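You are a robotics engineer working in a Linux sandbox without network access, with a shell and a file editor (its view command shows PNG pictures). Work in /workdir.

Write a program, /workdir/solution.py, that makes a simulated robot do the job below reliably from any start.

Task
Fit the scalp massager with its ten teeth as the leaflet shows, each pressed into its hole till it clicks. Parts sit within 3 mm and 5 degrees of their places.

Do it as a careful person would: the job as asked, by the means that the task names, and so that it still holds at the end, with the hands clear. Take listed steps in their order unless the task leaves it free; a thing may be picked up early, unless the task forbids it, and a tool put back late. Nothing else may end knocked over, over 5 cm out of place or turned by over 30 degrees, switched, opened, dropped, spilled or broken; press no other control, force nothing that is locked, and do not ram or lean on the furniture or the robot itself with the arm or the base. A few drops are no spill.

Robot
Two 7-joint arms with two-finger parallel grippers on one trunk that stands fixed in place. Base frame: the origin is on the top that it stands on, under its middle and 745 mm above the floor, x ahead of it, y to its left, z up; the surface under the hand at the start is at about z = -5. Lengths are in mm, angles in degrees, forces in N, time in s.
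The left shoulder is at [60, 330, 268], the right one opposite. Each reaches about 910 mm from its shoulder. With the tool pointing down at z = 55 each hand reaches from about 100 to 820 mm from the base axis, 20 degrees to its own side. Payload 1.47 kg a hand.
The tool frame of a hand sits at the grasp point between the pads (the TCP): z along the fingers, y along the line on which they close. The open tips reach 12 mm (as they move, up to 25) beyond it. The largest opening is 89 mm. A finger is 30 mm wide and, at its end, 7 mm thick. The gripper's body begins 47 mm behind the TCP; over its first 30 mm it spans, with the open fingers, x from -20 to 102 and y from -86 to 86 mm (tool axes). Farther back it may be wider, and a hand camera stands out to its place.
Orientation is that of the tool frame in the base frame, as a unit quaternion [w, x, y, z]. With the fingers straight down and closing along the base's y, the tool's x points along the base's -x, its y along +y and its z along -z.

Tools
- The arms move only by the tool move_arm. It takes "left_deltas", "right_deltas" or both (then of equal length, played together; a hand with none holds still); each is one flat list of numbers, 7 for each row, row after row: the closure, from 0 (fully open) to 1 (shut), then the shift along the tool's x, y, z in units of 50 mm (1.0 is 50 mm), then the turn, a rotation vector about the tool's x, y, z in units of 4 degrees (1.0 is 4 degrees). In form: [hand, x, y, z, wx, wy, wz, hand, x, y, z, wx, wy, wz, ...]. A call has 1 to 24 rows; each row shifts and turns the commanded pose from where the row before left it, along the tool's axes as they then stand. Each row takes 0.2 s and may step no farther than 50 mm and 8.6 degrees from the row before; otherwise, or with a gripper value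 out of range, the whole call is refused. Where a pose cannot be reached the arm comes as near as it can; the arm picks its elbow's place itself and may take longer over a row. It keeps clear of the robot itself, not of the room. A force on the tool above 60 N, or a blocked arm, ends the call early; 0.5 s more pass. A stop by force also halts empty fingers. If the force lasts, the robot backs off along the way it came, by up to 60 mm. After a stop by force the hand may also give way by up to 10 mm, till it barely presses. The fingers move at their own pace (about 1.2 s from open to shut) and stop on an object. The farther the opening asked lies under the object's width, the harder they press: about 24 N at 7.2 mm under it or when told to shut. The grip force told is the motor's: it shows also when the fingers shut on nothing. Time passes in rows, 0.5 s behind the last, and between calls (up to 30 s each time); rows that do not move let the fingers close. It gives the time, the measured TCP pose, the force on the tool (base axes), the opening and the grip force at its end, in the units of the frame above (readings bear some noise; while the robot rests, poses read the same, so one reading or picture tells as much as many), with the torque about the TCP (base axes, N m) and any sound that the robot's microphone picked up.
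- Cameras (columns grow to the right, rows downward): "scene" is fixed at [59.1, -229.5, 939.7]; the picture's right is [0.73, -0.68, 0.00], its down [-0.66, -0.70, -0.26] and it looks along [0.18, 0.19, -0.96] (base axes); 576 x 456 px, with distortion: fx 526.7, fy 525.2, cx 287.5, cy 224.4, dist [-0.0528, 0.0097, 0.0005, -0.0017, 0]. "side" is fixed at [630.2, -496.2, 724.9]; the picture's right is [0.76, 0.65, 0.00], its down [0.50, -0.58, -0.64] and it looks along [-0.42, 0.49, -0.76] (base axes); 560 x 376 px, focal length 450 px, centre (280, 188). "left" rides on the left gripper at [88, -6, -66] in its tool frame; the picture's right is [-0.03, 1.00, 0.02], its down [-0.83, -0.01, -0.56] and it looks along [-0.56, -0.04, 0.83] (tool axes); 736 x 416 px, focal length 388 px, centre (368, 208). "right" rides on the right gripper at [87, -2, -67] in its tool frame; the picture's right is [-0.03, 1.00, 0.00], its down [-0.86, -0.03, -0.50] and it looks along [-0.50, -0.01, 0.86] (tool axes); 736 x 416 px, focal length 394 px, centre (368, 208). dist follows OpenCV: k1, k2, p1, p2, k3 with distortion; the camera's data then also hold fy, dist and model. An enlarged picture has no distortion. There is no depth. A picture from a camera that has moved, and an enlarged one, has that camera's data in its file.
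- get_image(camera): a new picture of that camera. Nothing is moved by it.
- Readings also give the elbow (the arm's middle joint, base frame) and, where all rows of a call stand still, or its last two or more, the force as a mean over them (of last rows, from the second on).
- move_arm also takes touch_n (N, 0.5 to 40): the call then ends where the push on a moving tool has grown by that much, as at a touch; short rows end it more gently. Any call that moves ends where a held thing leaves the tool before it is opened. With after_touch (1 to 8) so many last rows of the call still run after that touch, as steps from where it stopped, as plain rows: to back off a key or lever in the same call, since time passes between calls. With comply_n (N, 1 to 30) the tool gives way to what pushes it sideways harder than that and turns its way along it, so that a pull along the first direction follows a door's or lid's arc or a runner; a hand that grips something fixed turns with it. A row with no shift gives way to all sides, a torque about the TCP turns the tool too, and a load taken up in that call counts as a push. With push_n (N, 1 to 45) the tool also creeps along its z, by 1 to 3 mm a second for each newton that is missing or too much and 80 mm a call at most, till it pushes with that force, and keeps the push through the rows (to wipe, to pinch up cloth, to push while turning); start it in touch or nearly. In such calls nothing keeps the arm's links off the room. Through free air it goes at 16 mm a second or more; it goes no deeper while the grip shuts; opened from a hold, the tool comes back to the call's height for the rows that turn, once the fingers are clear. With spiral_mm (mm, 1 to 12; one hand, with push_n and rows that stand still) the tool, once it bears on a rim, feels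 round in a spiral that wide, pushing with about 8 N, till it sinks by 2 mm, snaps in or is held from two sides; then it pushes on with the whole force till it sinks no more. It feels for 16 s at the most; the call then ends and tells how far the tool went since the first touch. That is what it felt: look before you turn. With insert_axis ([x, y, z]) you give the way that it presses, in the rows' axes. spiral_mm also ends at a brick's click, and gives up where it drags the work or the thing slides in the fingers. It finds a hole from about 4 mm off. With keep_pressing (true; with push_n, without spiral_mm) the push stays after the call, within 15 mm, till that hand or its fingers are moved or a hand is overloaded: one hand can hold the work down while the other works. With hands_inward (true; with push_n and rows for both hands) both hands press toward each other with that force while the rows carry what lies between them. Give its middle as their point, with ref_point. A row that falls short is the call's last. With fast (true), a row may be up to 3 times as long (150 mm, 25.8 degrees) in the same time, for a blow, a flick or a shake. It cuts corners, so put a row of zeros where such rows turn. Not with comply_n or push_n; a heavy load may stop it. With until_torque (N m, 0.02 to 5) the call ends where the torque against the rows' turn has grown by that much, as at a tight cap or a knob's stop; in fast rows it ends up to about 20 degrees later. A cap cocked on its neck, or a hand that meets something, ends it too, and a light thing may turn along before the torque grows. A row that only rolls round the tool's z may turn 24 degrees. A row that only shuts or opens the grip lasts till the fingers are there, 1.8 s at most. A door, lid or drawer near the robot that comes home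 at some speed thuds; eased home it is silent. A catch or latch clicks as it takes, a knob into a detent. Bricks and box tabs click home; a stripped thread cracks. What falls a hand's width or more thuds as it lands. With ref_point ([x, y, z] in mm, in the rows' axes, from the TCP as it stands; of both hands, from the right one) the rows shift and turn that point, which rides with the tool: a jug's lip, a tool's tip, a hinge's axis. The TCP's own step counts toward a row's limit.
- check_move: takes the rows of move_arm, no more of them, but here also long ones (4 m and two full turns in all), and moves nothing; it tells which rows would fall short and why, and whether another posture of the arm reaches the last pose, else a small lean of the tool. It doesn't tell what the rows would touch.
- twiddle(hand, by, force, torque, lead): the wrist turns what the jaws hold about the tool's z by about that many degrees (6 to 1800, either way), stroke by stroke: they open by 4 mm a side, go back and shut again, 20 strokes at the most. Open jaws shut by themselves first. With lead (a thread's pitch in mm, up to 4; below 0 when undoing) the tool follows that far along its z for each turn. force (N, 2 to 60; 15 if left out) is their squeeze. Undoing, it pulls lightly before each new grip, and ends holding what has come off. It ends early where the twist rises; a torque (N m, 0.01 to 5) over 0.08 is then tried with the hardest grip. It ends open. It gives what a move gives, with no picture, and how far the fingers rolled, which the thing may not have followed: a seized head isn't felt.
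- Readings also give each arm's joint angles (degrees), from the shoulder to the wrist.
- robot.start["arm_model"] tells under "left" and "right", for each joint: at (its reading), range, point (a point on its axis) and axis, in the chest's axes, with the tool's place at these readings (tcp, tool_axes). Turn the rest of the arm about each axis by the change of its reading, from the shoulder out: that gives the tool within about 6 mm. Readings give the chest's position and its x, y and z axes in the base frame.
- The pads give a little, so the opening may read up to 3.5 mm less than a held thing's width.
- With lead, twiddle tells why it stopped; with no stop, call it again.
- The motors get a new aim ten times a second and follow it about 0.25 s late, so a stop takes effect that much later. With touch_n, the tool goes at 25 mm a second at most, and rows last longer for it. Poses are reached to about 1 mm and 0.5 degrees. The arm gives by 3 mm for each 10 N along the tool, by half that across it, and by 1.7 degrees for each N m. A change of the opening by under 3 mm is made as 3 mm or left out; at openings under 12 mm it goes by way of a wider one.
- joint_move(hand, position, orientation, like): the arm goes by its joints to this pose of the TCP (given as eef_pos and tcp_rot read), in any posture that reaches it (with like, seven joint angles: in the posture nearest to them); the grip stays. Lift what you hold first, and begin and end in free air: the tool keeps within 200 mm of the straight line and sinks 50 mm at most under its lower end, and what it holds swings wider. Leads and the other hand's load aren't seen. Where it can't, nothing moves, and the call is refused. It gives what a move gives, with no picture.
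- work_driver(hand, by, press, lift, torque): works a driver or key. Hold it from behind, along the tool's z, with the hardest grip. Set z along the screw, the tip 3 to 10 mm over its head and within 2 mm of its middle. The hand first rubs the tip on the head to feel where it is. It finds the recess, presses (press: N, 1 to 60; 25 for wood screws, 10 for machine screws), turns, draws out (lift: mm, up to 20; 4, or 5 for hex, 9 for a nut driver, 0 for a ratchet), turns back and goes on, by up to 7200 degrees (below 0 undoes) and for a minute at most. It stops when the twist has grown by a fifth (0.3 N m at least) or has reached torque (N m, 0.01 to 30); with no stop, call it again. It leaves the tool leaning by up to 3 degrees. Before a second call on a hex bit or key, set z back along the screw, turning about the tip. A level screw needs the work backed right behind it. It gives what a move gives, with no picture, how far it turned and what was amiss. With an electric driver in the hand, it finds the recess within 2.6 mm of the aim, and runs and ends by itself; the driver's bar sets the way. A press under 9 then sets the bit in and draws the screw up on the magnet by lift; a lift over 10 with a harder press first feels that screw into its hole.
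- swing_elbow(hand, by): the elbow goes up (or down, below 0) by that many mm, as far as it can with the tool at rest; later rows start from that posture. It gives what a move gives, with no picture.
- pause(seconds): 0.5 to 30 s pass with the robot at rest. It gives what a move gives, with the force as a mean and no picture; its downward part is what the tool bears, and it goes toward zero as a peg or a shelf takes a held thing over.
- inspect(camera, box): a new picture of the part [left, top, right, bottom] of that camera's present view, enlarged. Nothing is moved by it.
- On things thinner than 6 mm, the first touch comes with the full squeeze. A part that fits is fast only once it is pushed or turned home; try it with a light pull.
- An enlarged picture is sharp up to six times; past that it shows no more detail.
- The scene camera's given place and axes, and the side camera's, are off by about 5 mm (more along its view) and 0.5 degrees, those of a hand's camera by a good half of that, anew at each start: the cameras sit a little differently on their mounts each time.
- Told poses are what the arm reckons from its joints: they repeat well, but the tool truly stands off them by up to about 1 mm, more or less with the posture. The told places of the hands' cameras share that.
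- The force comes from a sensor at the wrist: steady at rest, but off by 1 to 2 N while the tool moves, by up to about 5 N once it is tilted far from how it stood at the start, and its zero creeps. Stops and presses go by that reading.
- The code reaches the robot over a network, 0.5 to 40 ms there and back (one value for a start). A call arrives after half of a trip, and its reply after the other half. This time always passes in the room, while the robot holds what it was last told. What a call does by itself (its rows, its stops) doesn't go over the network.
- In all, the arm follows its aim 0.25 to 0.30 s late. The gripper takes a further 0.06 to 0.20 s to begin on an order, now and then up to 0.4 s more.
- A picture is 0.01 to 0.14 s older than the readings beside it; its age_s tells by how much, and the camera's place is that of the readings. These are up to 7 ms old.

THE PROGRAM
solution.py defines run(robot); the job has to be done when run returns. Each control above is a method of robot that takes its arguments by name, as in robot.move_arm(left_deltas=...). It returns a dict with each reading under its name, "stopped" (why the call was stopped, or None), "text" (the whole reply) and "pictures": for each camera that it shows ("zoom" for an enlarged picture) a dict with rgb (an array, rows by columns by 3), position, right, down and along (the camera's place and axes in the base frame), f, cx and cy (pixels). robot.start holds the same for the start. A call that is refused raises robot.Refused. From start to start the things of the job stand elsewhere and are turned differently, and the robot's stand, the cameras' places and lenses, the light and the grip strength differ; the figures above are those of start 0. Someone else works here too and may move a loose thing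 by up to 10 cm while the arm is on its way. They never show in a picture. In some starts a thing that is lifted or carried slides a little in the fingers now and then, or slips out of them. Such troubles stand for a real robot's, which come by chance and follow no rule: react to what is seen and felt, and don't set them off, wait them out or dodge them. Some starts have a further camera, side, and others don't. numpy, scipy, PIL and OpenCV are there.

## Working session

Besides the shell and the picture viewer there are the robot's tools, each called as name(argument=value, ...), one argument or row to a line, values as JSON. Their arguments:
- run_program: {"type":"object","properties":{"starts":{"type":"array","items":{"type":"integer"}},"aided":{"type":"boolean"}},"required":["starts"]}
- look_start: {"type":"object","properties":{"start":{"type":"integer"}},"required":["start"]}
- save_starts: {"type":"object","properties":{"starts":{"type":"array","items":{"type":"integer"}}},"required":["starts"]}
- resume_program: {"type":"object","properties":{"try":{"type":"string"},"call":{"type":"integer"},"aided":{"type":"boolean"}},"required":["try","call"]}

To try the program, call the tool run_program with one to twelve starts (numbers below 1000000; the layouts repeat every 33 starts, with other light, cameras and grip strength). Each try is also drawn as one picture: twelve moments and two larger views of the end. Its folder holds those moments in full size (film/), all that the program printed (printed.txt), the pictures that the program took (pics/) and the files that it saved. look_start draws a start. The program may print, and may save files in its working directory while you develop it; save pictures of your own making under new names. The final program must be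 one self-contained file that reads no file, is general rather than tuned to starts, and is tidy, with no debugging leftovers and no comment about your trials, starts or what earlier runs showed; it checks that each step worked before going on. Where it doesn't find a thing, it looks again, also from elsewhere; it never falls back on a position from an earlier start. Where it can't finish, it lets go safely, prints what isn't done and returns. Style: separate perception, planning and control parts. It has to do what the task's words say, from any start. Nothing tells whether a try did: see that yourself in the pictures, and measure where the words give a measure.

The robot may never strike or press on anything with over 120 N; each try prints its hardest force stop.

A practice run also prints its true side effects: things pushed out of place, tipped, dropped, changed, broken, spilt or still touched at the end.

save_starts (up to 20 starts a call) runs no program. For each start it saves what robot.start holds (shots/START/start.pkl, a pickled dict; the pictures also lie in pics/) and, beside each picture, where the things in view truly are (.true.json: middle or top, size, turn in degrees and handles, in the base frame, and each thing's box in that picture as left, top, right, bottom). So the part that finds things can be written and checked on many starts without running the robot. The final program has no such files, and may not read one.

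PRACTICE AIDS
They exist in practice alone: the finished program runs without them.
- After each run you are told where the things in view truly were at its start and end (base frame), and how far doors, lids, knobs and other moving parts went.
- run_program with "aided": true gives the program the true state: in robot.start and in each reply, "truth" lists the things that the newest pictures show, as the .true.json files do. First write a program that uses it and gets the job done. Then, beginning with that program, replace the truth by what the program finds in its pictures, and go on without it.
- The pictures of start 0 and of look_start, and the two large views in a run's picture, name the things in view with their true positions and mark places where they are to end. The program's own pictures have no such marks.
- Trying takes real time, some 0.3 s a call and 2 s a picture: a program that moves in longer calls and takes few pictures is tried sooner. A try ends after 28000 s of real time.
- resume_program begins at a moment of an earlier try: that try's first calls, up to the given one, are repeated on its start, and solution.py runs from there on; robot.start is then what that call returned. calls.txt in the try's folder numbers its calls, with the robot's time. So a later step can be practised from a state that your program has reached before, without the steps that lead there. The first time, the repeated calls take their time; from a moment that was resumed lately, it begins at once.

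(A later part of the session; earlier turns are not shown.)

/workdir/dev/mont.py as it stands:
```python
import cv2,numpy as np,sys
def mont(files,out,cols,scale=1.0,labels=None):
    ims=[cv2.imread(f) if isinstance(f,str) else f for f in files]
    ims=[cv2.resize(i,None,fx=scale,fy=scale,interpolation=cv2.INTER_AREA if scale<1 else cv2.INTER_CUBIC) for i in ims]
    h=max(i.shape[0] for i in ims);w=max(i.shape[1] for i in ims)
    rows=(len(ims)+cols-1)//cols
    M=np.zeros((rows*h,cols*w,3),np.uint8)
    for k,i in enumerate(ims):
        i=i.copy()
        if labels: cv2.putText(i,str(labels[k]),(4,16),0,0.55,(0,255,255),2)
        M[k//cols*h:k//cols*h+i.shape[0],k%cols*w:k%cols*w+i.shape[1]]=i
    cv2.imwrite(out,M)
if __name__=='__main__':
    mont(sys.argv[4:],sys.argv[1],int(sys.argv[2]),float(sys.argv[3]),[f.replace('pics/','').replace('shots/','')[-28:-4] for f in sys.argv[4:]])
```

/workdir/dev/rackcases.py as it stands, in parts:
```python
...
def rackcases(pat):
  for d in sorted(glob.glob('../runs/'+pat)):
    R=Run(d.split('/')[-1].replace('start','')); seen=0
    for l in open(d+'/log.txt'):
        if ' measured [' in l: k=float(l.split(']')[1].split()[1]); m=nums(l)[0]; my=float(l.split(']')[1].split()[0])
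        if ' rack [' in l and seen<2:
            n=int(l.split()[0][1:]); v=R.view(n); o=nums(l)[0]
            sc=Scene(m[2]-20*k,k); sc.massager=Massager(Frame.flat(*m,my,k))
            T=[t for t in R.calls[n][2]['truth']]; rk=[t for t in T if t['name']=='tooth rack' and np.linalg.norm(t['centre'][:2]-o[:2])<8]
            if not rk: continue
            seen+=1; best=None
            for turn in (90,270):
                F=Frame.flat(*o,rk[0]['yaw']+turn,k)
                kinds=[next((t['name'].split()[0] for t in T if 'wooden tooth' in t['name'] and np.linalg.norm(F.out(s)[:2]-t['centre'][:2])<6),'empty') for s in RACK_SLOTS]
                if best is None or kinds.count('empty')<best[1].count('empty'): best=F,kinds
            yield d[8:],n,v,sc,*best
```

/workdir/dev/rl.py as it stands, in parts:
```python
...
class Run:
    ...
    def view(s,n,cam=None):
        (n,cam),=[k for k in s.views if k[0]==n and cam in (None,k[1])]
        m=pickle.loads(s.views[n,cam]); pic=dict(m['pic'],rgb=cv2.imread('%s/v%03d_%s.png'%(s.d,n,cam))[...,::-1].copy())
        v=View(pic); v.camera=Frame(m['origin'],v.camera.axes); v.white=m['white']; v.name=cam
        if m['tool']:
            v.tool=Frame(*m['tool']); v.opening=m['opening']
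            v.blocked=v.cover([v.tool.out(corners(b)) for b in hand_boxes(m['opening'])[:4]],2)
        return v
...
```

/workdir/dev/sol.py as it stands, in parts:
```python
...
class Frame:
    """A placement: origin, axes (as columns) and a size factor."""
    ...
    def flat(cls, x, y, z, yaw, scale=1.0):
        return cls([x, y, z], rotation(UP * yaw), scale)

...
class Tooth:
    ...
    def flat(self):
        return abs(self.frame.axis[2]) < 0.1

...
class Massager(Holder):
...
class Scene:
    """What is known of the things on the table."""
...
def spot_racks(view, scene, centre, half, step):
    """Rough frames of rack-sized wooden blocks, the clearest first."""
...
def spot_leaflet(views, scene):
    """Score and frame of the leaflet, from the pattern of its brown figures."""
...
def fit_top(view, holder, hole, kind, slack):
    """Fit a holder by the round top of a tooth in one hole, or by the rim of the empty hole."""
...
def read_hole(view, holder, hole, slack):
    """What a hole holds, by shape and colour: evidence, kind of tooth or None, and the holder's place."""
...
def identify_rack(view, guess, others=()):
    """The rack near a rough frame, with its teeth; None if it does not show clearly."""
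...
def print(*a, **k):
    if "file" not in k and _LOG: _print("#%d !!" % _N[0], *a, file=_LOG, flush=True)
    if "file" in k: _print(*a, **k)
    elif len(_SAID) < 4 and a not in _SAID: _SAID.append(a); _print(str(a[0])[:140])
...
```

```bash
cd /workdir/runs; python - <<'E'
import glob,re
S=[];Em=[];O=[]
for f in sorted(glob.glob('0[234]*_start*/log.txt')):
    for l in open(f):
        m=re.match(r'#(\d+) rack \[.*?\] \[(.*)\] \[([-\d. e]+)\] \[([-\d. e]+)\]$',l.strip())
        if not m: continue
        filled=dict((int(a),b) for a,b in re.findall(r'\[(\d) (\w+)\]',m.group(2)))
        ev=list(map(float,m.group(4).split()))
        if len(ev)!=5: continue
        for s in range(5):
            (S if filled.get(s)=='short' else Em if s not in filled else O).append((ev[s],f[:13],m.group(1),s))
for n,L in (('short',S),('empty',Em),('other',O)):
    L.sort(); print(n,len(L)); print(L[:25])
E
cd /workdir; cat src/10_models.py | sed -n 1,209p; cat src/20_view.py
```

```text
short 14
[(1.03, '033_start254/', '24', 0), (1.03, '035_start254/', '24', 0), (1.1, '030_start82/l', '29', 0), (1.14, '041_start320/', '18', 0), (1.2, '026_start56/l', '17', 0), (1.2, '030_start73/l', '22', 1), (1.2, '041_start304/', '24', 1), (1.3, '026_start53/l', '21', 2), (1.3, '030_start74/l', '19', 1), (1.3, '032_start181/', '40', 0), (1.3, '032_start82/l', '29', 0), (1.3, '035_start181/', '29', 0), (1.3, '035_start280/', '29', 0), (1.3, '041_start313/', '28', 0)]
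empty 174
[(0.318, '033_start254/', '30', 2), (0.32, '026_start54/l', '527', 2), (0.322, '035_start254/', '30', 2), (0.326, '026_start54/l', '527', 1), (0.376, '026_start54/l', '527', 0), (0.515, '041_start300/', '23', 0), (0.72, '041_start329/', '19', 3), (0.99, '030_start70/l', '20', 0), (1.03, '026_start56/l', '271', 4), (1.16, '041_start329/', '15', 0), (1.17, '035_start289/', '24', 0), (1.19, '030_start94/l', '18', 0), (1.19, '032_start84/l', '26', 0), (1.2, '026_start47/l', '350', 3), (1.2, '026_start47/l', '408', 2), (1.2, '026_start53/l', '220', 2), (1.2, '026_start54/l', '32', 0), (1.2, '026_start56/l', '404', 0), (1.2, '026_start56/l', '404', 1), (1.2, '026_start56/l', '511', 0), (1.2, '030_start73/l', '26', 3), (1.2, '030_start74/l', '19', 3), (1.2, '035_start289/', '24', 3), (1.2, '037_start149/', '27', 0), (1.2, '037_start149/', '27', 3)]
other 627
[(0.481, '040_start116/', '28', 2), (0.5, '026_start56/l', '404', 3), (0.5, '030_start84/l', '28', 2), (0.5, '032_start114/', '27', 2), (0.5, '037_start116/', '28', 2), (0.551, '026_start54/l', '527', 3), (0.645, '041_start300/', '23', 2), (0.699, '026_start54/l', '260', 4), (0.706, '041_start300/', '23', 1), (0.813, '026_start54/l', '527', 4), (0.951, '041_start300/', '23', 3), (1.03, '041_start300/', '23', 4), (1.2, '026_start56/l', '22', 2), (1.2, '030_start84/l', '28', 1), (1.2, '033_start241/', '18', 1), (1.2, '035_start181/', '29', 3), (1.2, '035_start289/', '24', 1), (1.2, '041_start329/', '19', 4), (1.3, '026_start51/l', '369', 1), (1.3, '026_start54/l', '260', 1), (1.3, '032_start181/', '40', 3), (1.3, '032_start82/l', '21', 1), (1.3, '033_start241/', '26', 4), (1.3, '033_start256/', '18', 1), (1.3, '035_start181/', '21', 1)]
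# ======================================================================
# Models of the things (at their nominal size) and of the hand
# ======================================================================

# A tooth's frame sits at the tip of its peg, with z toward its round top.
TOOTH_LENGTH = {"short": 39.0, "medium": 47.0, "long": 55.0}
TOOTH_RADIUS = 5.0
TOOTH_TAPER = 1.2
PEG_LENGTH = 9.0
FREE_DEPTH = 6.5        # a peg slides in about this far before it has to be pressed

# The massager's frame sits in the middle of its top, with x toward the handle.
# The rows are named as in the leaflet's figures, where the handle is on the right.
MASSAGER_HEIGHT = 16.0
MAT_HEIGHT = 4.0
LEAFLET_STEPS = [
    ("short", [("far", 3), ("near", 3)]),
    ("medium", [("far", 2), ("far", 4)]),
    ("medium", [("near", 2), ("near", 4)]),
    ("long", [("far", 1), ("far", 5)]),
    ("long", [("near", 1), ("near", 5)]),
]

# A rack's frame sits in the middle of its top, with x along its long side.
RACK_HEIGHT = 19.0

# The leaflet's frame sits in the middle of its lower edge, with y up the page.
LEAFLET_SLOPE = 60.0
LEAFLET_BOX = ((-212, 0, -170), (212, 305, 0))
LEAFLET_FIGURES = np.array([(-155, 188, 0), (-45, 168, 0), (54, 163, 0), (163, 175, 0),
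                            (-155, 44, 0), (-53, 47, 0), (50, 62, 0), (146, 63, 0)], float)

# Each arm's column stands on a plate, whose frame sits under the shoulder.
PLATE_BOX = ((-88, -66, -15), (82, 66, 0))
# Spheres round a column that the robot keeps its hands off; the first stands out the farthest.
COLUMN_GUARDS = [(17, 0, 63, 59), (-6, 0, 21, 49), (8, 0, 139, 55), (0, 0, 205, 57)]

FINGER_HALF_WIDTH = 15.7
FINGER_THICKNESS = 7.0
FULL_OPENING = 89.0
PICK_OPENING = 24.0
RELEASE_OPENING = 14.5
PAD_GIVE = 0.7


def tooth_solids(kind):
    top = TOOTH_LENGTH[kind]
    return [rings([(0, 2.0), (1.5, 3.5), (PEG_LENGTH, 3.5)]),
            rings([(PEG_LENGTH, 5.23), (top - 2.8, 4.55), (top - 1.6, 4.3), (top - 0.7, 3.65),
                   (top - 0.2, 2.9), (top, 2.0)])]


def massager_solids():
    """Head and handle: slabs with rounded edges."""
    head = [(-105.2, 12.5), (-104.7, 16), (-103.2, 19.2), (-101, 21.7), (-98, 23.7), (-95, 24.7),
            (-92, 25), (6, 25), (10, 24.5), (14, 23), (30, 14.2), (37, 12.5)]
    handle = [(30, 12.2), (85, 15.3), (92, 14.3), (99, 11), (103.5, 6.5), (105.2, 2)]
    solids = []
    for half in (head, handle):
        ring = np.array(half + [(x, -y) for x, y in half[::-1]], float)
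        way = unit(np.roll(ring, -1, 0) - ring) + unit(ring - np.roll(ring, 1, 0))
        inward = unit(way)[:, ::-1] * [1, -1]
        levels = [(0, 4), (-0.3, 2.5), (-1.2, 1.2), (-2.5, 0.3), (-4, 0), (-12, 0), (-13.5, 0.3),
                  (-14.8, 1.2), (-16, 4)]
        solids.append(np.vstack([np.c_[ring + inset * inward, np.full(len(ring), z)]
                                 for z, inset in levels]))
    return solids


def tip_reach(opening):
    """How far the finger tips stand beyond the TCP; they swing on 55 mm links."""
    sideways = opening / 2 - 8.9
    return math.sqrt(55.0 ** 2 - sideways ** 2) - 30.1


def hand_boxes(opening):
    """Boxes round the hand in the tool frame; the first four are the fingers."""
    tip, half, wide = tip_reach(opening), opening / 2, FINGER_HALF_WIDTH
    boxes = []
    for thick, low, high in ((FINGER_THICKNESS, tip - 18, tip), (12.5, tip - 50, tip - 18)):
        boxes += [((-wide, half, low), (wide, half + thick, high)),
                  ((-wide, -half - thick, low), (wide, -half, high))]
    knuckle, body = half + 36, 51 + 0.4 * opening
    return np.array(boxes + [
        ((-20, -knuckle, -50), (20, knuckle, tip - 47)), ((-20, -body, -105), (20, body, -47)),
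        ((-39, -52, -150), (39, 52, -68)), ((-45, -45, -200), (45, 45, -150)),
        ((70, -22, -92), (106, 22, -47)), ((35, -12, -112), (90, 12, -66))])


def hand_guards(opening):
    """Spheres round the hand that the robot keeps off its own body; first those of the two finger tips."""
    tip, knuckle = 0.46 * opening, 35 + 0.35 * opening
    return np.array([(0, tip, 10, 28), (0, -tip, 10, 28), (0, knuckle, -50, 28), (0, -knuckle, -50, 28),
                     (-23, 0, -90, 42), (0, 0, -170, 48), (86, 0, -82, 29)])


@dataclass(eq=False)
class Tooth:
    kind: str
    frame: Frame

    @property
    def length(self):
        return TOOTH_LENGTH[self.kind] * self.frame.scale

    def below_top(self, depth):
        return self.frame.origin + (self.length - depth) * self.frame.axis

    @property
    def middle(self):
        return self.below_top(self.length / 2)

    @property
    def flat(self):
        return abs(self.frame.axis[2]) < 0.1

    @property
    def erect(self):
        return self.frame.axis[2] > 0.98

    def solids(self):
        return [self.frame.out(solid) for solid in tooth_solids(self.kind)]

    def balls(self):
        """The tooth as a chain of spheres (x, y, z, radius)."""
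        top = TOOTH_LENGTH[self.kind]
        height = np.linspace(3.5, top - 3.8, 12)
        radius = np.interp(height, [8, 12, top], [3.5, 5.2, 4.6]) * self.frame.scale
        return np.c_[self.frame.out(height[:, None] * UP), radius]


@dataclass(eq=False)
class Holder:
    """The massager or a rack: a block with holes, some of which hold a tooth."""
    frame: Frame
    filled: dict = field(default_factory=dict)
    holes, bore, boxes, body = {}, 0.0, [], []

    def mouth(self, hole):
        return self.frame.out(self.holes[hole])

    def seated(self, hole, kind=None):
        """The tooth that stands, or would stand, in a hole."""
        seat = self.frame.carry(Frame(self.holes[hole] - PEG_LENGTH * UP))
        return Tooth(kind or self.filled[hole], seat)

    def teeth(self):
        return [self.seated(hole) for hole in self.filled]

    def corners(self):
        return [self.frame.out(corners(box)) for box in self.boxes]


class Massager(Holder):
    holes = {(row, i + 1): np.array([first + 19.0 * i, y, 0.0])
             for row, first, y in (("far", -79.1, 12.5), ("near", -88.6, -12.5)) for i in range(5)}
    bore = 3.68
    boxes = [((-105, -25, -16), (25, 25, 0)), ((25, -16, -16), (106, 16, 0))]
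    body = massager_solids()


class Rack(Holder):
    holes = dict(enumerate(np.array([(-48, 20, 0), (0, 20, 0), (48, 20, 0), (-24, -20, 0), (24, -20, 0)])))
    bore = 4.15
    boxes = [((-61.8, -35.8, -13), (61.8, 35.8, 0)), ((-65, -40, -18), (65, 40, -13))]
    body = [corners(box) for box in boxes]


@dataclass
class Scene:
    """What is known of the things on the table."""
    table: float = -5.0
    scale: float = 1.0
    work: Frame = None      # where the massager lay at first
    massager: Holder = None
    mat: tuple = None
    leaflet: Frame = None
    racks: list = field(default_factory=list)
    loose: list = field(default_factory=list)
    plates: list = field(default_factory=list)

    def holders(self):
        return ([self.massager] if self.massager else []) + self.racks

    def teeth(self, without=None):
        teeth = self.loose + [tooth for holder in self.holders() for tooth in holder.teeth()]
        return [t for t in teeth
                if without is None or np.linalg.norm(t.middle - without.middle) > 6]

    def blocks(self):
        """(frame, box) of all that a tooth may lie on."""
        blocks = [(holder.frame, box) for holder in self.holders() for box in holder.boxes]
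        return blocks + ([self.mat] if self.mat else []) + [(plate, PLATE_BOX) for plate in self.plates]

    def ground(self, point):
        """Height of the surface under a point."""
        height = self.table
        for frame, (low, high) in self.blocks():
            local = frame.into(point)
            if np.all(local[:2] > low[:2]) and np.all(local[:2] < high[:2]):
                height = max(height, frame.out(high)[2])
        return height

    def lying(self, kind, middle, yaw):
        """A tooth that lies flat on what is under that point, with its top toward the yaw."""
        axis = heading(yaw, -TOOTH_TAPER)
        middle = np.r_[middle[:2], self.ground(middle) + TOOTH_RADIUS * self.scale]
        return Tooth(kind, Frame.along(middle - axis * TOOTH_LENGTH[kind] * self.scale / 2, axis, self.scale))

# ======================================================================
# Perception: pictures and outline fitting
# ======================================================================

class View:
    """One picture with its camera."""

    def __init__(self, picture):
        self.rgb = np.asarray(picture["rgb"], np.float32)
        self.size = np.array(self.rgb.shape[1::-1])
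        self.camera = Frame(picture["position"], np.column_stack(
            [picture["right"], picture["down"], picture["along"]]))
        self.focal = np.array([picture["f"], picture.get("fy") or picture["f"]], float)
        self.centre = np.array([picture["cx"], picture["cy"]], float) - 0.5
        self.distortion = picture.get("dist")
        self.blocked = np.zeros(self.rgb.shape[:2], np.uint8)
        self.white = np.ones(3)
        self.tool = None

    def project(self, points):
        p = self.camera.into(points)
        depth = np.maximum(p[..., 2], 1.0)
        x, y = p[..., 0] / depth, p[..., 1] / depth
        if self.distortion is not None:
            k1, k2, p1, p2, k3 = self.distortion
            r = np.minimum(x * x + y * y, 2.0)
            g = 1 + r * (k1 + r * (k2 + r * k3))
            x, y = (x * g + 2 * p1 * x * y + p2 * (r + 2 * x * x),
                    y * g + p1 * (r + 2 * y * y) + 2 * p2 * x * y)
        return np.clip(np.stack([x, y], -1) * self.focal + self.centre, -2e4, 2e4)

    def pixels_per_mm(self, point):
        return self.focal[0] / max(self.camera.into(point)[2], 1.0)

    def cover(self, solids, margin=0):
        """Mask of the pixels that convex solids (point sets) take up."""
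        mask = np.zeros_like(self.blocked)
        for solid in solids:
            if self.camera.into(solid)[:, 2].max() > 20:
                hull = cv2.convexHull(np.round(self.project(solid)).astype(np.int32))
                cv2.fillConvexPoly(mask, hull, 1)
                if margin:
                    cv2.polylines(mask, [hull], True, 1, 2 * int(math.ceil(margin)))
        return mask

    def sees(self, pixels, mask=None):
        """Which pixel positions lie in the picture and are not masked."""
        mask = self.blocked if mask is None else mask
        index = np.round(pixels).astype(int)
        inside = np.all((index >= 2) & (index < self.size - 2), -1)
        index = np.clip(index, 0, self.size - 1)
        return inside & (mask[index[..., 1], index[..., 0]] == 0)

    def sample(self, pixels, blur=0.0):
        """White-balanced colours at a two-dimensional array of pixel positions."""
        rgb = cv2.GaussianBlur(self.rgb, (0, 0), blur) if blur > 0.3 else self.rgb
        colours = cv2.remap(rgb, pixels.astype(np.float32), None, cv2.INTER_LINEAR,
                            borderMode=cv2.BORDER_REPLICATE)
        return colours / self.white.astype(np.float32)


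@dataclass
class Contour:
    """Points of a model's outline in one view, in the model's own frame.

    The tangents run clockwise in the picture; contrast is the colour direction
    in which the inside differs from the outside, or zero if that is unknown.
    """
    view: View
    points: np.ndarray
    tangents: np.ndarray
    contrast: np.ndarray
    mask: np.ndarray

    def part(self, chosen):
        return replace(self, points=self.points[chosen], tangents=self.tangents[chosen])


def silhouette(view, frame, solids, spacing, contrast, mask):
    """The outline of a union of convex solids, sampled every spacing mm."""
    hulls = []
    for solid in solids:
        pixels = view.project(frame.out(solid)).astype(np.float32)
        order = cv2.convexHull(pixels, returnPoints=False).ravel()
        order = np.append(order, order[0])
        hulls.append((solid[order], pixels[order]))
    step = max(spacing * view.pixels_per_mm(frame.origin), 2.0)
    points, tangents = [], []
    for solid, pixels in hulls:
        length = np.append(0, np.cumsum(np.linalg.norm(np.diff(pixels, axis=0), axis=1)))
        at = np.arange(step / 2, length[-1], max(step, length[-1] / 400))
        side = np.searchsorted(length, at) - 1
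        share = (at - length[side]) / (length[side + 1] - length[side])
        tangent = solid[side + 1] - solid[side]
        point = solid[side] + share[:, None] * tangent
        seen = view.project(frame.out(point))
        keep = view.sees(seen, mask)
        for _, other in hulls:
            if other is not pixels:
                keep &= np.array([cv2.pointPolygonTest(other, tuple(p), True) < -1.5
                                  for p in seen], bool)
        points.append(point[keep])
        tangents.append(unit(tangent[keep]))
    return Contour(view, np.vstack(points), np.vstack(tangents), contrast, mask)


def edges_across(contour, pixels, normals, reach):
    """Offsets (px) and strengths (0 to 1) of the clearest edges on each normal."""
    offsets = np.arange(-reach, reach + 1.0)
    line = pixels[:, None] + offsets[None, :, None] * normals[:, None]
    beside = normals[:, None, ::-1] * [1, -1]
    strips = np.array([contour.view.sample(line + k * beside) for k in (-2, -1, 0, 1, 2)])
    colour = ndimage.gaussian_filter1d(strips.mean(0), 1.1, axis=1)
    slope = np.gradient(colour, axis=1)
    slant = ndimage.gaussian_filter1d(strips[3:].mean(0) - strips[:2].mean(0), 1.1, axis=1) / 3
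    steep = np.linalg.norm(slope @ EDGE_COLOURS, axis=-1)
    clear = (steep - 0.7 * np.linalg.norm(slant @ EDGE_COLOURS, axis=-1)) / (colour.mean(-1) + 25)
    clear = np.maximum(clear, 0) ** 2
    strength = clear / (clear + FAINT_EDGE ** 2)
    strength *= np.where(slope @ contour.contrast > 0, 0.25, 1.0)
    strength *= contour.view.sees(line, contour.mask)
    before, here, after = steep[:, :-2], steep[:, 1:-1], steep[:, 2:]
    strength = strength[:, 1:-1] * ((here > before) & (here >= after))
    where = offsets[1:-1] + np.clip(
        0.5 * (after - before) / np.maximum(2 * here - before - after, 1e-6), -1, 1)
    best = np.argsort(-strength, axis=1)[:, :6]
    return np.take_along_axis(where, best, 1), np.take_along_axis(strength, best, 1)


@dataclass
class Fit:
    frame: Frame
    support: float      # share of the visible outline that lies on a clear edge
    parts: list         # the same for each contour
    count: int          # number of outline points in sight


def fit_outline(outline, guess, free, starts=150):
    """Move a model within its freedoms until its outline lies on picture edges.

    outline(frame) gives the model's contours. The first round tries many
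    starting points on a linearised model; the later ones polish the best.
    """
    state = np.zeros(len(free))
    fit = Fit(guess, 0.0, [], 0)
    for spread, tries in ((1.0, starts), (0.2, starts // 5 + 1), (0.0, 1)):
        frame = guess.moved(state @ free)
        nudged = [guess.moved((state + 0.01 * e) @ free) for e in np.eye(len(free))]
        slopes, places, strengths, widths, owner = [], [], [], [], []
        contours = outline(frame)
        for index, c in enumerate(contours):
            if len(c.points) == 0:
                continue
            pixels = c.view.project(frame.out(c.points))
            ahead = c.view.project(frame.out(c.points + 0.05 * c.tangents))
            normals = unit(ahead - pixels)[:, ::-1] * [1, -1]
            slope = np.stack([np.sum((c.view.project(f.out(c.points)) - pixels) * normals, 1)
                              for f in nudged], 1) / 0.01
            reach = int(min(7 + 2.2 * spread * np.linalg.norm(slope, axis=1).max(), 160))
            place, strength = edges_across(c, pixels, normals, reach)
            slopes.append(slope)
            places.append(place)
            strengths.append(strength)
            widths += [0.7 + 0.08 * c.view.pixels_per_mm(frame.origin)] * len(pixels)
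            owner += [index] * len(pixels)
        if len(owner) < 6:
            return Fit(guess, 0.0, [0.0] * len(contours), len(owner))
        slope, place, strength = np.vstack(slopes), np.vstack(places), np.vstack(strengths)
        width, owner = np.array(widths), np.array(owner)
        steps = spread * np.random.default_rng(0).normal(size=(tries, len(free)))
        steps[0] = 0
        loose = spread * np.linalg.norm(slope, axis=1)
        for slack in (0.3, 0.2, 0.12, 0.06, 0.03, 0.0, 0.0, 0.0):
            sigma = width + slack * loose
            miss = (place - (steps @ slope.T)[..., None]) / sigma[:, None]
            match = strength * np.exp(-0.5 * miss ** 2)
            nearest = match.argmax(-1)
            match = match.max(-1)
            weighted = (0.2 * match / sigma ** 2)[:, None, :] * slope.T
            target = place[np.arange(len(place)), nearest]
            steps = np.linalg.solve(weighted @ slope + np.eye(len(free)),
                                    weighted @ target[..., None] - state[:, None])[..., 0]
        best = np.argmax(match.mean(1) - 0.004 * np.sum((state + steps) ** 2, 1))
        state = state + steps[best]
        parts = [float(match[best][owner == i].mean()) if np.any(owner == i) else 0.0
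                 for i in range(len(contours))]
        fit = Fit(guess.moved(state @ free), float(match[best].mean()), parts, len(owner))
    return fit
```

```bash
cd /workdir; cat src/45_stray.py; cat src/60_rig.py; cat dev/ed.py; grep -n "def viewpoints" -A42 src/50_plan.py
```

```text
# ======================================================================
# Perception: a dropped tooth, which may stand, lean or sit in a hole
# ======================================================================

def stray_likeness(view, scene, centre, kind):
    """For each pixel, how much it looks like a tooth of that kind which is not yet known."""
    size = view.pixels_per_mm(centre)
    colours = cv2.GaussianBlur(view.rgb, (0, 0), 0.6 * size) / view.white
    likeness = tooth_likeness(kind, colours, view.blocked == 0, size)
    if kind != "long":
        unlike_wood = np.stack(tints(colours), -1) @ ((-1.5, -1.5, 1.0) if kind == "short" else (1.0, -0.5, 0.0))
        for holder in scene.holders():
            wood = view.cover([holder.frame.out(solid) for solid in holder.body], 1) > 0
            if wood.any():
                likeness[wood] *= ramp(unlike_wood[wood] - np.median(unlike_wood[wood]), 0.08, 0.22)
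    likeness[hidden(view, [tooth for tooth in scene.teeth() if tooth.kind == kind]) > 0] = 0
    likeness = np.maximum(likeness, np.float32(0.25) * hidden(view, scene.teeth()))
    return cv2.GaussianBlur(likeness, (0, 0), 1.5 * size)


def likeness_at(view, likeness, points):
    return cv2.remap(likeness, view.project(points).astype(np.float32), None, cv2.INTER_LINEAR,
                     borderValue=0.25)


def rod_scores(maps, rods, length):
    """How well teeth, given as rows (middle, axis), match the likeness in all views."""
    middles, axes = rods[:, None, :3], unit(rods[:, None, 3:])
    inside = middles + np.linspace(PEG_LENGTH + 1 - length / 2, length / 2 - 3, 8)[:, None] * axes
    ends = middles + np.array([[-1], [1]]) * (length / 2 + 4) * axes
    total = 0.0
    for view, likeness in maps:
        side = 8.5 * unit(np.cross(axes, middles - view.camera.origin))
        total += sum(weight * likeness_at(view, likeness, points).mean(1) for weight, points in (
            (1.0, inside), (-0.4, inside + side), (-0.4, inside - side), (-0.3, ends)))
    return total / len(maps)


def variants(scene, kind, middle, axis):
    """A rod as a tooth either way round: where it is, and resting on what is under it."""
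    half = TOOTH_LENGTH[kind] * scene.scale / 2
    rods = [(middle, axis), (middle, -axis)]
    if abs(axis[2]) > 0.95:
        rods.append((np.r_[middle[:2], scene.ground(middle) + half], UP))
    teeth = [Tooth(kind, Frame.along(centre - half * way, way, scene.scale)) for centre, way in rods]
    return teeth + [scene.lying(kind, middle, bearing(way)) for _, way in rods if abs(way[2]) < 0.2]


def spot_stray_teeth(views, scene, centre, kind):
    """Rough guesses at a tooth: in any empty hole, or wherever the views agree on a rod."""
    length, random = TOOTH_LENGTH[kind] * scene.scale, np.random.default_rng(0)
    maps = [(view, stray_likeness(view, scene, centre, kind)) for view in views]
    teeth = [holder.seated(hole, kind) for holder in scene.holders()
             for hole in holder.holes if hole not in holder.filled]
    span = np.arange(-120, 121, 3)
    space = np.stack(grid(span + centre[0], span + centre[1], scene.table + np.arange(5, 66, 3)), -1)
    evidence = sum(likeness_at(view, likeness - cv2.GaussianBlur(likeness, (0, 0), 8 * view.pixels_per_mm(centre)),
                               space.reshape(len(span), -1, 3)).ravel() for view, likeness in maps)
    for _ in range(4):
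        seeds = space[np.argsort(-evidence)[:300]]
        axes = unit(random.normal(size=(80 * len(seeds), 3)))
        rods = np.c_[np.repeat(seeds, 80, 0) + axes * random.uniform(-0.4, 0.4, (len(axes), 1)) * length, axes]
        for spread in (1.0, 0.6, 0.3, 0.0):
            best = rods[np.argsort(-rod_scores(maps, rods, length))[:20]]
            rods = (best + spread * random.normal(size=(100, 1, 6)) * [3, 3, 3, 0.15, 0.15, 0.15]).reshape(-1, 6)
        teeth += variants(scene, kind, rods[0, :3], unit(rods[0, 3:]))
        evidence[np.linalg.norm(space - rods[0, :3], axis=1) < length / 2] = 0
    scores = rod_scores(maps, np.array([np.r_[tooth.middle, tooth.frame.axis] for tooth in teeth]), length)
    return [tooth for tooth, score in zip(teeth, scores) if score > 0.25]


def fit_stray_tooth(view, scene, tooth, slack):
    """Fit a tooth across the line of sight, less what is inside or behind the holders."""
    centres = tooth.balls()[:, :3]
    back = unit(view.camera.origin - tooth.middle)
    rays = centres[:, None] + np.arange(0, 45, 3)[:, None] * back
    behind = np.any([box_distance(frame.into(rays), box).min(1) < 0 for frame, box in scene.blocks()], 0)
    mask = view.cover([centre + rings([(-4, 4), (0, 6), (4, 4)]) for centre in centres[behind]])
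    side = unit(np.cross(tooth.frame.axis, back))
    free = np.vstack([freedoms([slack * side, 1.5 * slack * np.cross(side, back)]),
                      slack * pivots(tooth, tooth.middle, [2 * np.cross(side, tooth.frame.axis), 1.5 * side])])
    range_ = np.linalg.norm(tooth.middle - view.camera.origin)
    mask |= hidden(view, [other for other in scene.teeth()
                          if np.linalg.norm(other.below_top(0) - view.camera.origin) < range_ + 5])
    return fit_outline(partial(tooth_contours, view, tooth.kind, TOOTH_CONTRAST[tooth.kind], mask, 3),
                       tooth.frame, free)


def triangulate(views, points, weights):
    """The place nearest to the rays from the cameras through the points."""
    rays = [unit(point - view.camera.origin) for view, point in zip(views, points)]
    across = [weight * (1.002 * np.eye(3) - np.outer(ray, ray)) for ray, weight in zip(rays, weights)]
    return np.linalg.solve(sum(across), sum(a @ point for a, point in zip(across, points)))


def locate_stray_tooth(views, scene, guesses, least_support):
    """The tooth, near one of the guesses, whose outline shows best in all views; or None."""
    best, best_support = None, least_support
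    for tooth in guesses if len(views) > 1 else ():
        for slack in (2.5, 1.0, 0.5):
            fits = [fit_stray_tooth(view, scene, tooth, slack) for view in views]
            weights = [fit.support ** 4 * fit.count + 1e-3 for fit in fits]
            tip, top = (triangulate(views, [fit.frame.out(height * UP) for fit in fits], weights)
                        for height in (0, TOOTH_LENGTH[tooth.kind]))
            axis = unit(top - tip)
            tooth = Tooth(tooth.kind, Frame.along((tip + top - axis * tooth.length) / 2, axis, scene.scale))
        support = (sum(fit.support * fit.count for fit in fits) / (sum(fit.count for fit in fits) + 15)
                   - abs(np.linalg.norm(top - tip) - tooth.length) / 20)
        note("   guess", tooth.middle, bearing(axis), axis[2], support, [fit.support for fit in fits], [fit.count for fit in fits])
        if support > best_support:
            best, best_support = tooth, support
    return best


# ======================================================================
# Control: the arms, grippers and cameras
# ======================================================================

HANDS = ("left", "right")
OTHER_HAND = {"left": "right", "right": "left"}


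class Setback(Exception):
    """A step did not work; the job looks again and tries anew."""


class Rig:
    """The robot's controls in terms of poses, with the newest readings."""

    def __init__(self, robot):
        self.robot, self.reading = robot, robot.start
        self.closure = {hand: float(np.clip(1 - self.opening(hand) / FULL_OPENING, 0, 1))
                        for hand in HANDS}
        self.lenses = {name: View(picture) for name, picture in robot.start["pictures"].items()}
        self.mounts = {hand: self.tool(hand).relative(self.lenses[hand].camera) for hand in HANDS}
        self.mount_errors = {hand: [] for hand in HANDS}
        self.whites = {}
        self.clicks = 0

    # ---- readings

    def tool(self, hand):
        w, x, y, z = self.reading[hand + "_tcp_rot"]
        return Frame(self.reading[hand + "_eef_pos"], Rotation.from_quat([x, y, z, w]).as_matrix())

    def camera(self, hand):
        return self.tool(hand).carry(self.mounts[hand])

    def pose(self, hand):
        return pose_of(self.tool(hand))

    def joints(self, hand):
        return np.array(self.reading[hand + "_joint angles"], float)

    def opening(self, hand):
        return float(self.reading[hand + "_grip_width"])

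    def force(self, hand):
        return np.array(self.reading[hand + "_contact_force"], float)

    def call(self, control, **arguments):
        """Use one of the robot's controls, counting the clicks that are heard."""
        try:
            reply = getattr(self.robot, control)(**arguments)
        except self.robot.Refused as refusal:
            raise Setback(f"{control} was refused ({refusal})") from refusal
        sound = str(reply.get("heard", ""))
        self.clicks += "snap" in sound or "click" in sound
        return reply

    # ---- cameras

    def view(self, camera, picture, whole):
        """A picture as a view: colour cast and mounting error removed, fingers masked."""
        view = View(picture)
        if camera in HANDS:
            view.tool = view.camera.carry(self.mounts[camera].relative(Frame(np.zeros(3))))
            errors = self.mount_errors[camera]
            if whole and self.opening(camera) > FULL_OPENING - 0.5:
                fit = fit_fingers(view)
                errors.append((fit.support, view.tool.into(fit.frame.origin)))
                note("fingers", camera, *errors[-1])
            if errors:
                best = max(support for support, _ in errors)
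                error = np.median([e for support, e in errors if support > best - 0.1], 0)
                view.camera = Frame(view.camera.origin - view.tool.axes @ error, view.camera.axes)
            fingers = [view.tool.out(corners(box)) for box in hand_boxes(self.opening(camera))[:4]]
            view.blocked = view.cover(fingers, 2)
        if whole:
            self.whites.setdefault(camera, []).append(white_balance(view))
        view.white = np.median(self.whites[camera][-3:], 0)
        return view

    def picture(self, camera):
        reply = self.call("get_image", camera=camera)
        return self.view(camera, reply["pictures"][camera], True)

    def close_up(self, camera, points, margin):
        """An enlarged picture of the points with a margin (mm); None if out of sight."""
        lens = self.lenses[camera]
        if camera in HANDS:
            lens.camera = self.camera(camera)
        pixels = lens.project(points)
        border = margin * lens.pixels_per_mm(np.mean(points, 0))
        low = np.clip(pixels.min(0) - border, 0, lens.size)
        high = np.clip(pixels.max(0) + border, 0, lens.size)
        if np.any(high - low < 4):
            return None
        size = lens.size * np.clip(np.max((high - low) / lens.size), 1 / 5.5, 1)
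        low = np.clip((low + high - size) / 2, 0, lens.size - size)
        reply = self.call("inspect", camera=camera, box=[int(v) for v in (*low, *low + size)])
        return self.view(camera, reply["pictures"]["zoom"], False)

    # ---- moves

    def rows(self, hand, path):
        """Rows that lead along a path whose first pose is the present one."""
        axes = pose_axes(path)
        shifts = (np.diff(path[:, :3], axis=0)[:, None] @ axes[:-1])[:, 0]
        turns = Rotation.from_matrix(np.swapaxes(axes[:-1], 1, 2) @ axes[1:]).as_rotvec(degrees=True)
        return np.c_[np.full(len(shifts), self.closure[hand]), shifts / 50, turns / 4]

    def still(self, hand, count=1):
        return np.tile([self.closure[hand], 0, 0, 0, 0, 0, 0], (count, 1))

    def play(self, hand, rows, **options):
        """Run rows; gives the reason if they were stopped."""
        for first in range(0, len(rows), 24):
            deltas = {hand + "_deltas": [float(v) for v in rows[first:first + 24].ravel()]}
            self.reading = self.call("move_arm", **deltas, **options)
            if self.reading["stopped"]:
                return self.reading["stopped"]
        return None

    def in_reach(self, hand, path):
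        spacing = 1.0
        while len(thinned(path, 60 * spacing, 20 * spacing)) > 25:
            spacing *= 1.25
        rows = self.rows(hand, thinned(path, 60 * spacing, 20 * spacing))
        reply = self.call("check_move", **{hand + "_deltas": [float(v) for v in rows.ravel()]})
        return "fall short" not in reply["text"]

    def follow(self, hand, path, gently=False):
        """Travel through free air; gently goes slowly enough to stop at a touch."""
        path = thinned(path, 10, 2) if gently else thinned(path, 42, 8.2)
        stopped = self.play(hand, np.vstack([self.rows(hand, path), self.still(hand)]),
                            **({"touch_n": 8.0} if gently else {}))
        if stopped:
            self.reading = self.call("pause", seconds=0.8)      # fingers that lost their load shut
            raise Setback(f"the {hand} arm was stopped on its way ({stopped})")
        if np.linalg.norm(self.tool(hand).origin - path[-1, :3]) > (5 if gently else 12):
            raise Setback(f"the {hand} arm fell short of its goal")

    def raise_elbow(self, hand, by):
        self.reading = self.call("swing_elbow", hand=hand, by=float(max(by, 0) + 10))

    def take_posture(self, hand, joints):
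        """Change the arm's posture; the tool ends where it is now."""
        self.reading = self.call("joint_move", hand=hand, like=[float(v) for v in joints],
                                 position=[float(v) for v in self.reading[hand + "_eef_pos"]],
                                 orientation=[float(v) for v in self.reading[hand + "_tcp_rot"]])

    def shift(self, hand, by, spacing=10.0, **options):
        """Shift the commanded pose, also under load; gives the reason of a stop."""
        start = self.pose(hand)
        path = line_of_poses(start, start + np.r_[by, 0, 0, 0], spacing, 4)
        return self.play(hand, self.rows(hand, path), **options)

    def lower(self, hand, goal, force, spacing=1.0):
        """Line up over a point and sink gently to it; True if something is met before."""
        start = self.pose(hand)
        way = start[2] - goal[2]
        if way <= 0:
            return False
        over = start + np.r_[0.7 * (goal[:2] - start[:2]), -min(way, 0.5), 0, 0, 0]
        down = line_of_poses(over, raised(over, goal[2] - over[2]), max(spacing, way / 22.5), 4)
        return bool(self.play(hand, self.rows(hand, np.vstack([start, down])), touch_n=force))

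    def feel_down(self, hand, goal, expected, force, spacing=1.0):
        """Like lower, but a touch above the expected height counts only if it repeats."""
        opening = self.opening(hand)
        for attempt in range(4):
            before = self.pose(hand)
            if not self.lower(hand, goal, force, spacing):
                return False
            *place, height = self.pose(hand)[:3]
            note("felt", height - expected, self.force(hand))
            emptied = self.opening(hand) < opening - 3
            if emptied or height < expected or (attempt > 0 and height > before[2] - 0.7):
                break
            goal, force = np.r_[place, goal[2]], max(force, 4.0)
        return True

    def set_opening(self, hand, opening):
        closure = float(np.clip(1 - opening / FULL_OPENING, 0, 1))
        if abs(closure - self.closure[hand]) > 0.005:
            self.closure[hand] = closure
            self.play(hand, self.still(hand))


def thinned(path, spacing, turn):
    """As few of a path's poses as keep its corners and the steps within the limits."""
    moves = np.diff(path, axis=0)
    path = path[np.r_[True, np.linalg.norm(moves, axis=1) > 1e-6]] if len(path) > 2 else path
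    moves = np.diff(path, axis=0)
    kept = [0]
    for i in range(1, len(path) - 1):
        ahead = path[i + 1] - path[kept[-1]]
        if (np.linalg.norm(ahead[:3]) > spacing or abs(ahead[3]) + np.linalg.norm(ahead[4:]) > turn
                or unit(moves[i - 1]) @ unit(moves[i]) < 0.8):
            kept.append(i)
    return path[kept + [len(path) - 1]]


class Ed:
    def __init__(s,p): s.p='/workdir/src/'+p; s.s=open(s.p).read()
    def rep(s,a,b,n=1):
        assert a in s.s,a
        s.s=s.s.replace(a,b,n); return s
    def span(s,a,b,new):
        i=s.s.index(a); j=s.s.index(b,i) if b else len(s.s); s.s=s.s[:i]+new+s.s[j:]; return s
    def __enter__(s): return s
    def __exit__(s,t,*a):
        if t is None: open(s.p,'w').write(s.s)
368:    def viewpoints(self, hand, joints, mount, point, distance, slant, held=None, unlike=()):
369-        """Poses that show a point at about that distance and slant, unlike some camera places."""
370-        yaw, tilt, row, reach = grid(self.YAWS, (-15, 0, 15, 30), (-0.25, -0.05), (1.0, 1.25))
371-        sight = unit(np.c_[0 * row, row, 1 + 0 * row]) @ mount.axes.T
372-        poses = poses_at(point, mount.origin + sight * (distance * reach)[:, None], yaw, tilted(tilt))
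373-        back = -(pose_axes(poses) @ sight[..., None])[..., 0]
374-        cost = ((np.degrees(np.arccos(np.minimum(back[:, 2], 1))) - slant) / 14) ** 2 + 3 * (reach - 1) - row
375-        for place in unlike:
376-            cost += 4 * excess(np.linalg.norm(back - unit(place - point), axis=1), 0.65, 0)
377-        line = point + back[:, None] * np.linspace(40, distance, 8)[:, None]
378-        gap = np.linalg.norm(line[:, :, None] - self.body[:, :3], axis=-1) - self.body[:, 3]
379-        cost += excess(gap.min((1, 2)), 70, 0)
380-        cost[self.clearance(poses, FULL_OPENING, held) < 15] = np.inf
381-        return self.options(hand, joints, poses, cost)
382-
383-    def parking(self, hand, joints, sweep):
384-        """Poses high beside the work, away from where the other arm moves."""
385-        arm = self.arms[hand]
386-        azimuth, radius, wrist, height = grid(arm.side * np.arange(-60, 151, 10), (260, 320, 380, 430, 470),
387-                                              (-120, -60, 0, 60, 120), (240, 320, 390))
388-        points = arm.shoulder * [1, 1, 0] + heading(azimuth) * radius[:, None] + np.outer(height, UP)
389-        poses = poses_at(points, np.zeros(3), azimuth + arm.side * (wrist + 180), np.zeros(3))
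390-        cost = intrusion(arm.balls(arm.solve(poses)[0], FULL_OPENING), sweep)
391-        cost[self.clearance(poses, FULL_OPENING) < 15] = np.inf
392-        return self.options(hand, joints, poses, cost)
393-
394-    def routes(self, hand, start, joints, goal, opening, held):
395-        """Clear paths (arrays of poses): up, across and down, the shortest first.
396-
397-        The way across is straight, or bends more or less round the arm's own column.
398-        """
399-        arm = self.arms[hand]
400-        start = arm.unwound(start, joints[6])
401-        goal = arm.unwound(goal, arm.solve(goal[None])[0][0, 6])
402-        ends = np.minimum(self.clearance(np.array([start, goal]), opening, held) - 1.5, 6)
403-        lowest = min(start[2], goal[2])
404-        ways = sorted(itertools.product((0, 30, 60, 100, 150, 220, 300), (0, 1, 70, -70, 150)),
405-                      key=lambda way: way[0] + 1.5 * abs(way[1]))
406-        for rise, bulge in ways if ends[1] > 0 else ():
407-            first, last = (raised(end, max(lowest + rise - end[2], 0)) for end in (start, goal))
408-            across = line_of_poses(first, last, 8, 3, 2 + abs(bulge) // 4)
409-            if bulge:
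410-                across[:, :2] = arc(arm.shoulder, first, last, bulge, len(across))
```

```bash
cd /workdir/dev; cat > t65.py <<'E'
from rl import *
import re
def nums(x): return [np.array(g.split(),float) for g in re.findall(r'\[([-\d. e]+)\]',x)]
FP=[];TP=[]
for d in sorted(glob.glob('../runs/04[01]_start*')+glob.glob('../runs/03[35]_start*')):
    try: R=Run(d.split('/')[-1].replace('start',''))
    except Exception as e: continue
    seen=0
    for l in open(d+'/log.txt'):
        if ' measured [' in l: k=float(l.split(']')[1].split()[1]); m=nums(l)[0]; my=float(l.split(']')[1].split()[0])
        if ' rack [' in l and seen<3:
            seen+=1
            n=int(l.split()[0][1:]); v=R.view(n); o=nums(l)[0]
            sc=Scene(m[2]-20*k,k); sc.massager=Massager(Frame.flat(*m,my,k)); sc.work=sc.massager.frame
            w=max(kk[0] for kk in R.views if kk[0]<n and R.calls[kk[0]][0]=='get_image')
            _,sc.leaflet=spot_leaflet([R.view(0,c) for nn,c in R.views if nn==0],sc)
            fr=[f for f in spot_racks(R.view(w),sc,o,240,2) if np.linalg.norm((f.origin-o)[:2])<30]
            if not fr: continue
            rack=identify_rack(v,fr[0])
            if not rack: continue
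            for s in range(5):
                e,kind,_=read_hole(v,rack,s,2.0)
                if kind is None: FP.append(round(fit_top(v,rack,s,'short',2.0).support,2))
                elif kind=='short' or e<0.9: TP.append((d[8:],n,s,kind,round(e,2),round(fit_top(v,rack,s,None,2.0).support,2)))
print(sorted(FP)); print(TP)
E
timeout 550 python t65.py 2>&1 | tail -5
```

```text
[0.0, 0.01, 0.01, 0.02, 0.02, 0.02, 0.03, 0.03, 0.03, 0.04, 0.04, 0.05, 0.05, 0.05, 0.05, 0.06, 0.06, 0.06, 0.07, 0.08, 0.08, 0.09, 0.09, 0.09, 0.09, 0.09, 0.1, 0.1, 0.11, 0.14, 0.14, 0.14, 0.14, 0.14, 0.16, 0.16, 0.16, 0.17, 0.17, 0.17, 0.17, 0.17, 0.18, 0.18, 0.21, 0.21, 0.21, 0.24, 0.24, 0.25, 0.25, 0.28, 0.29, 0.3, 0.31, 0.32, 0.33, 0.33, 0.33, 0.35, 0.36, 0.37, 0.41, 0.41, 0.44, 0.46, 0.47, 0.49, 0.51, 0.51]
[('033_start254', 24, 0, 'short', np.float32(1.04), 0.32), ('033_start254', 30, 2, 'short', np.float32(0.34), 0.01), ('035_start181', 29, 0, 'short', np.float32(1.28), 0.45), ('035_start254', 24, 0, 'short', np.float32(1.03), 0.3), ('035_start254', 30, 2, 'short', np.float32(0.32), 0.01), ('035_start280', 29, 0, 'short', np.float32(1.28), 0.43), ('040_start116', 28, 2, 'long', np.float32(0.47), 0.41), ('041_start304', 24, 1, 'short', np.float32(1.21), 0.39), ('041_start313', 28, 0, 'short', np.float32(1.28), 0.44), ('041_start320', 18, 0, 'short', np.float32(1.14), 0.39), ('041_start329', 19, 3, 'short', np.float32(0.74), 0.33)]
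```

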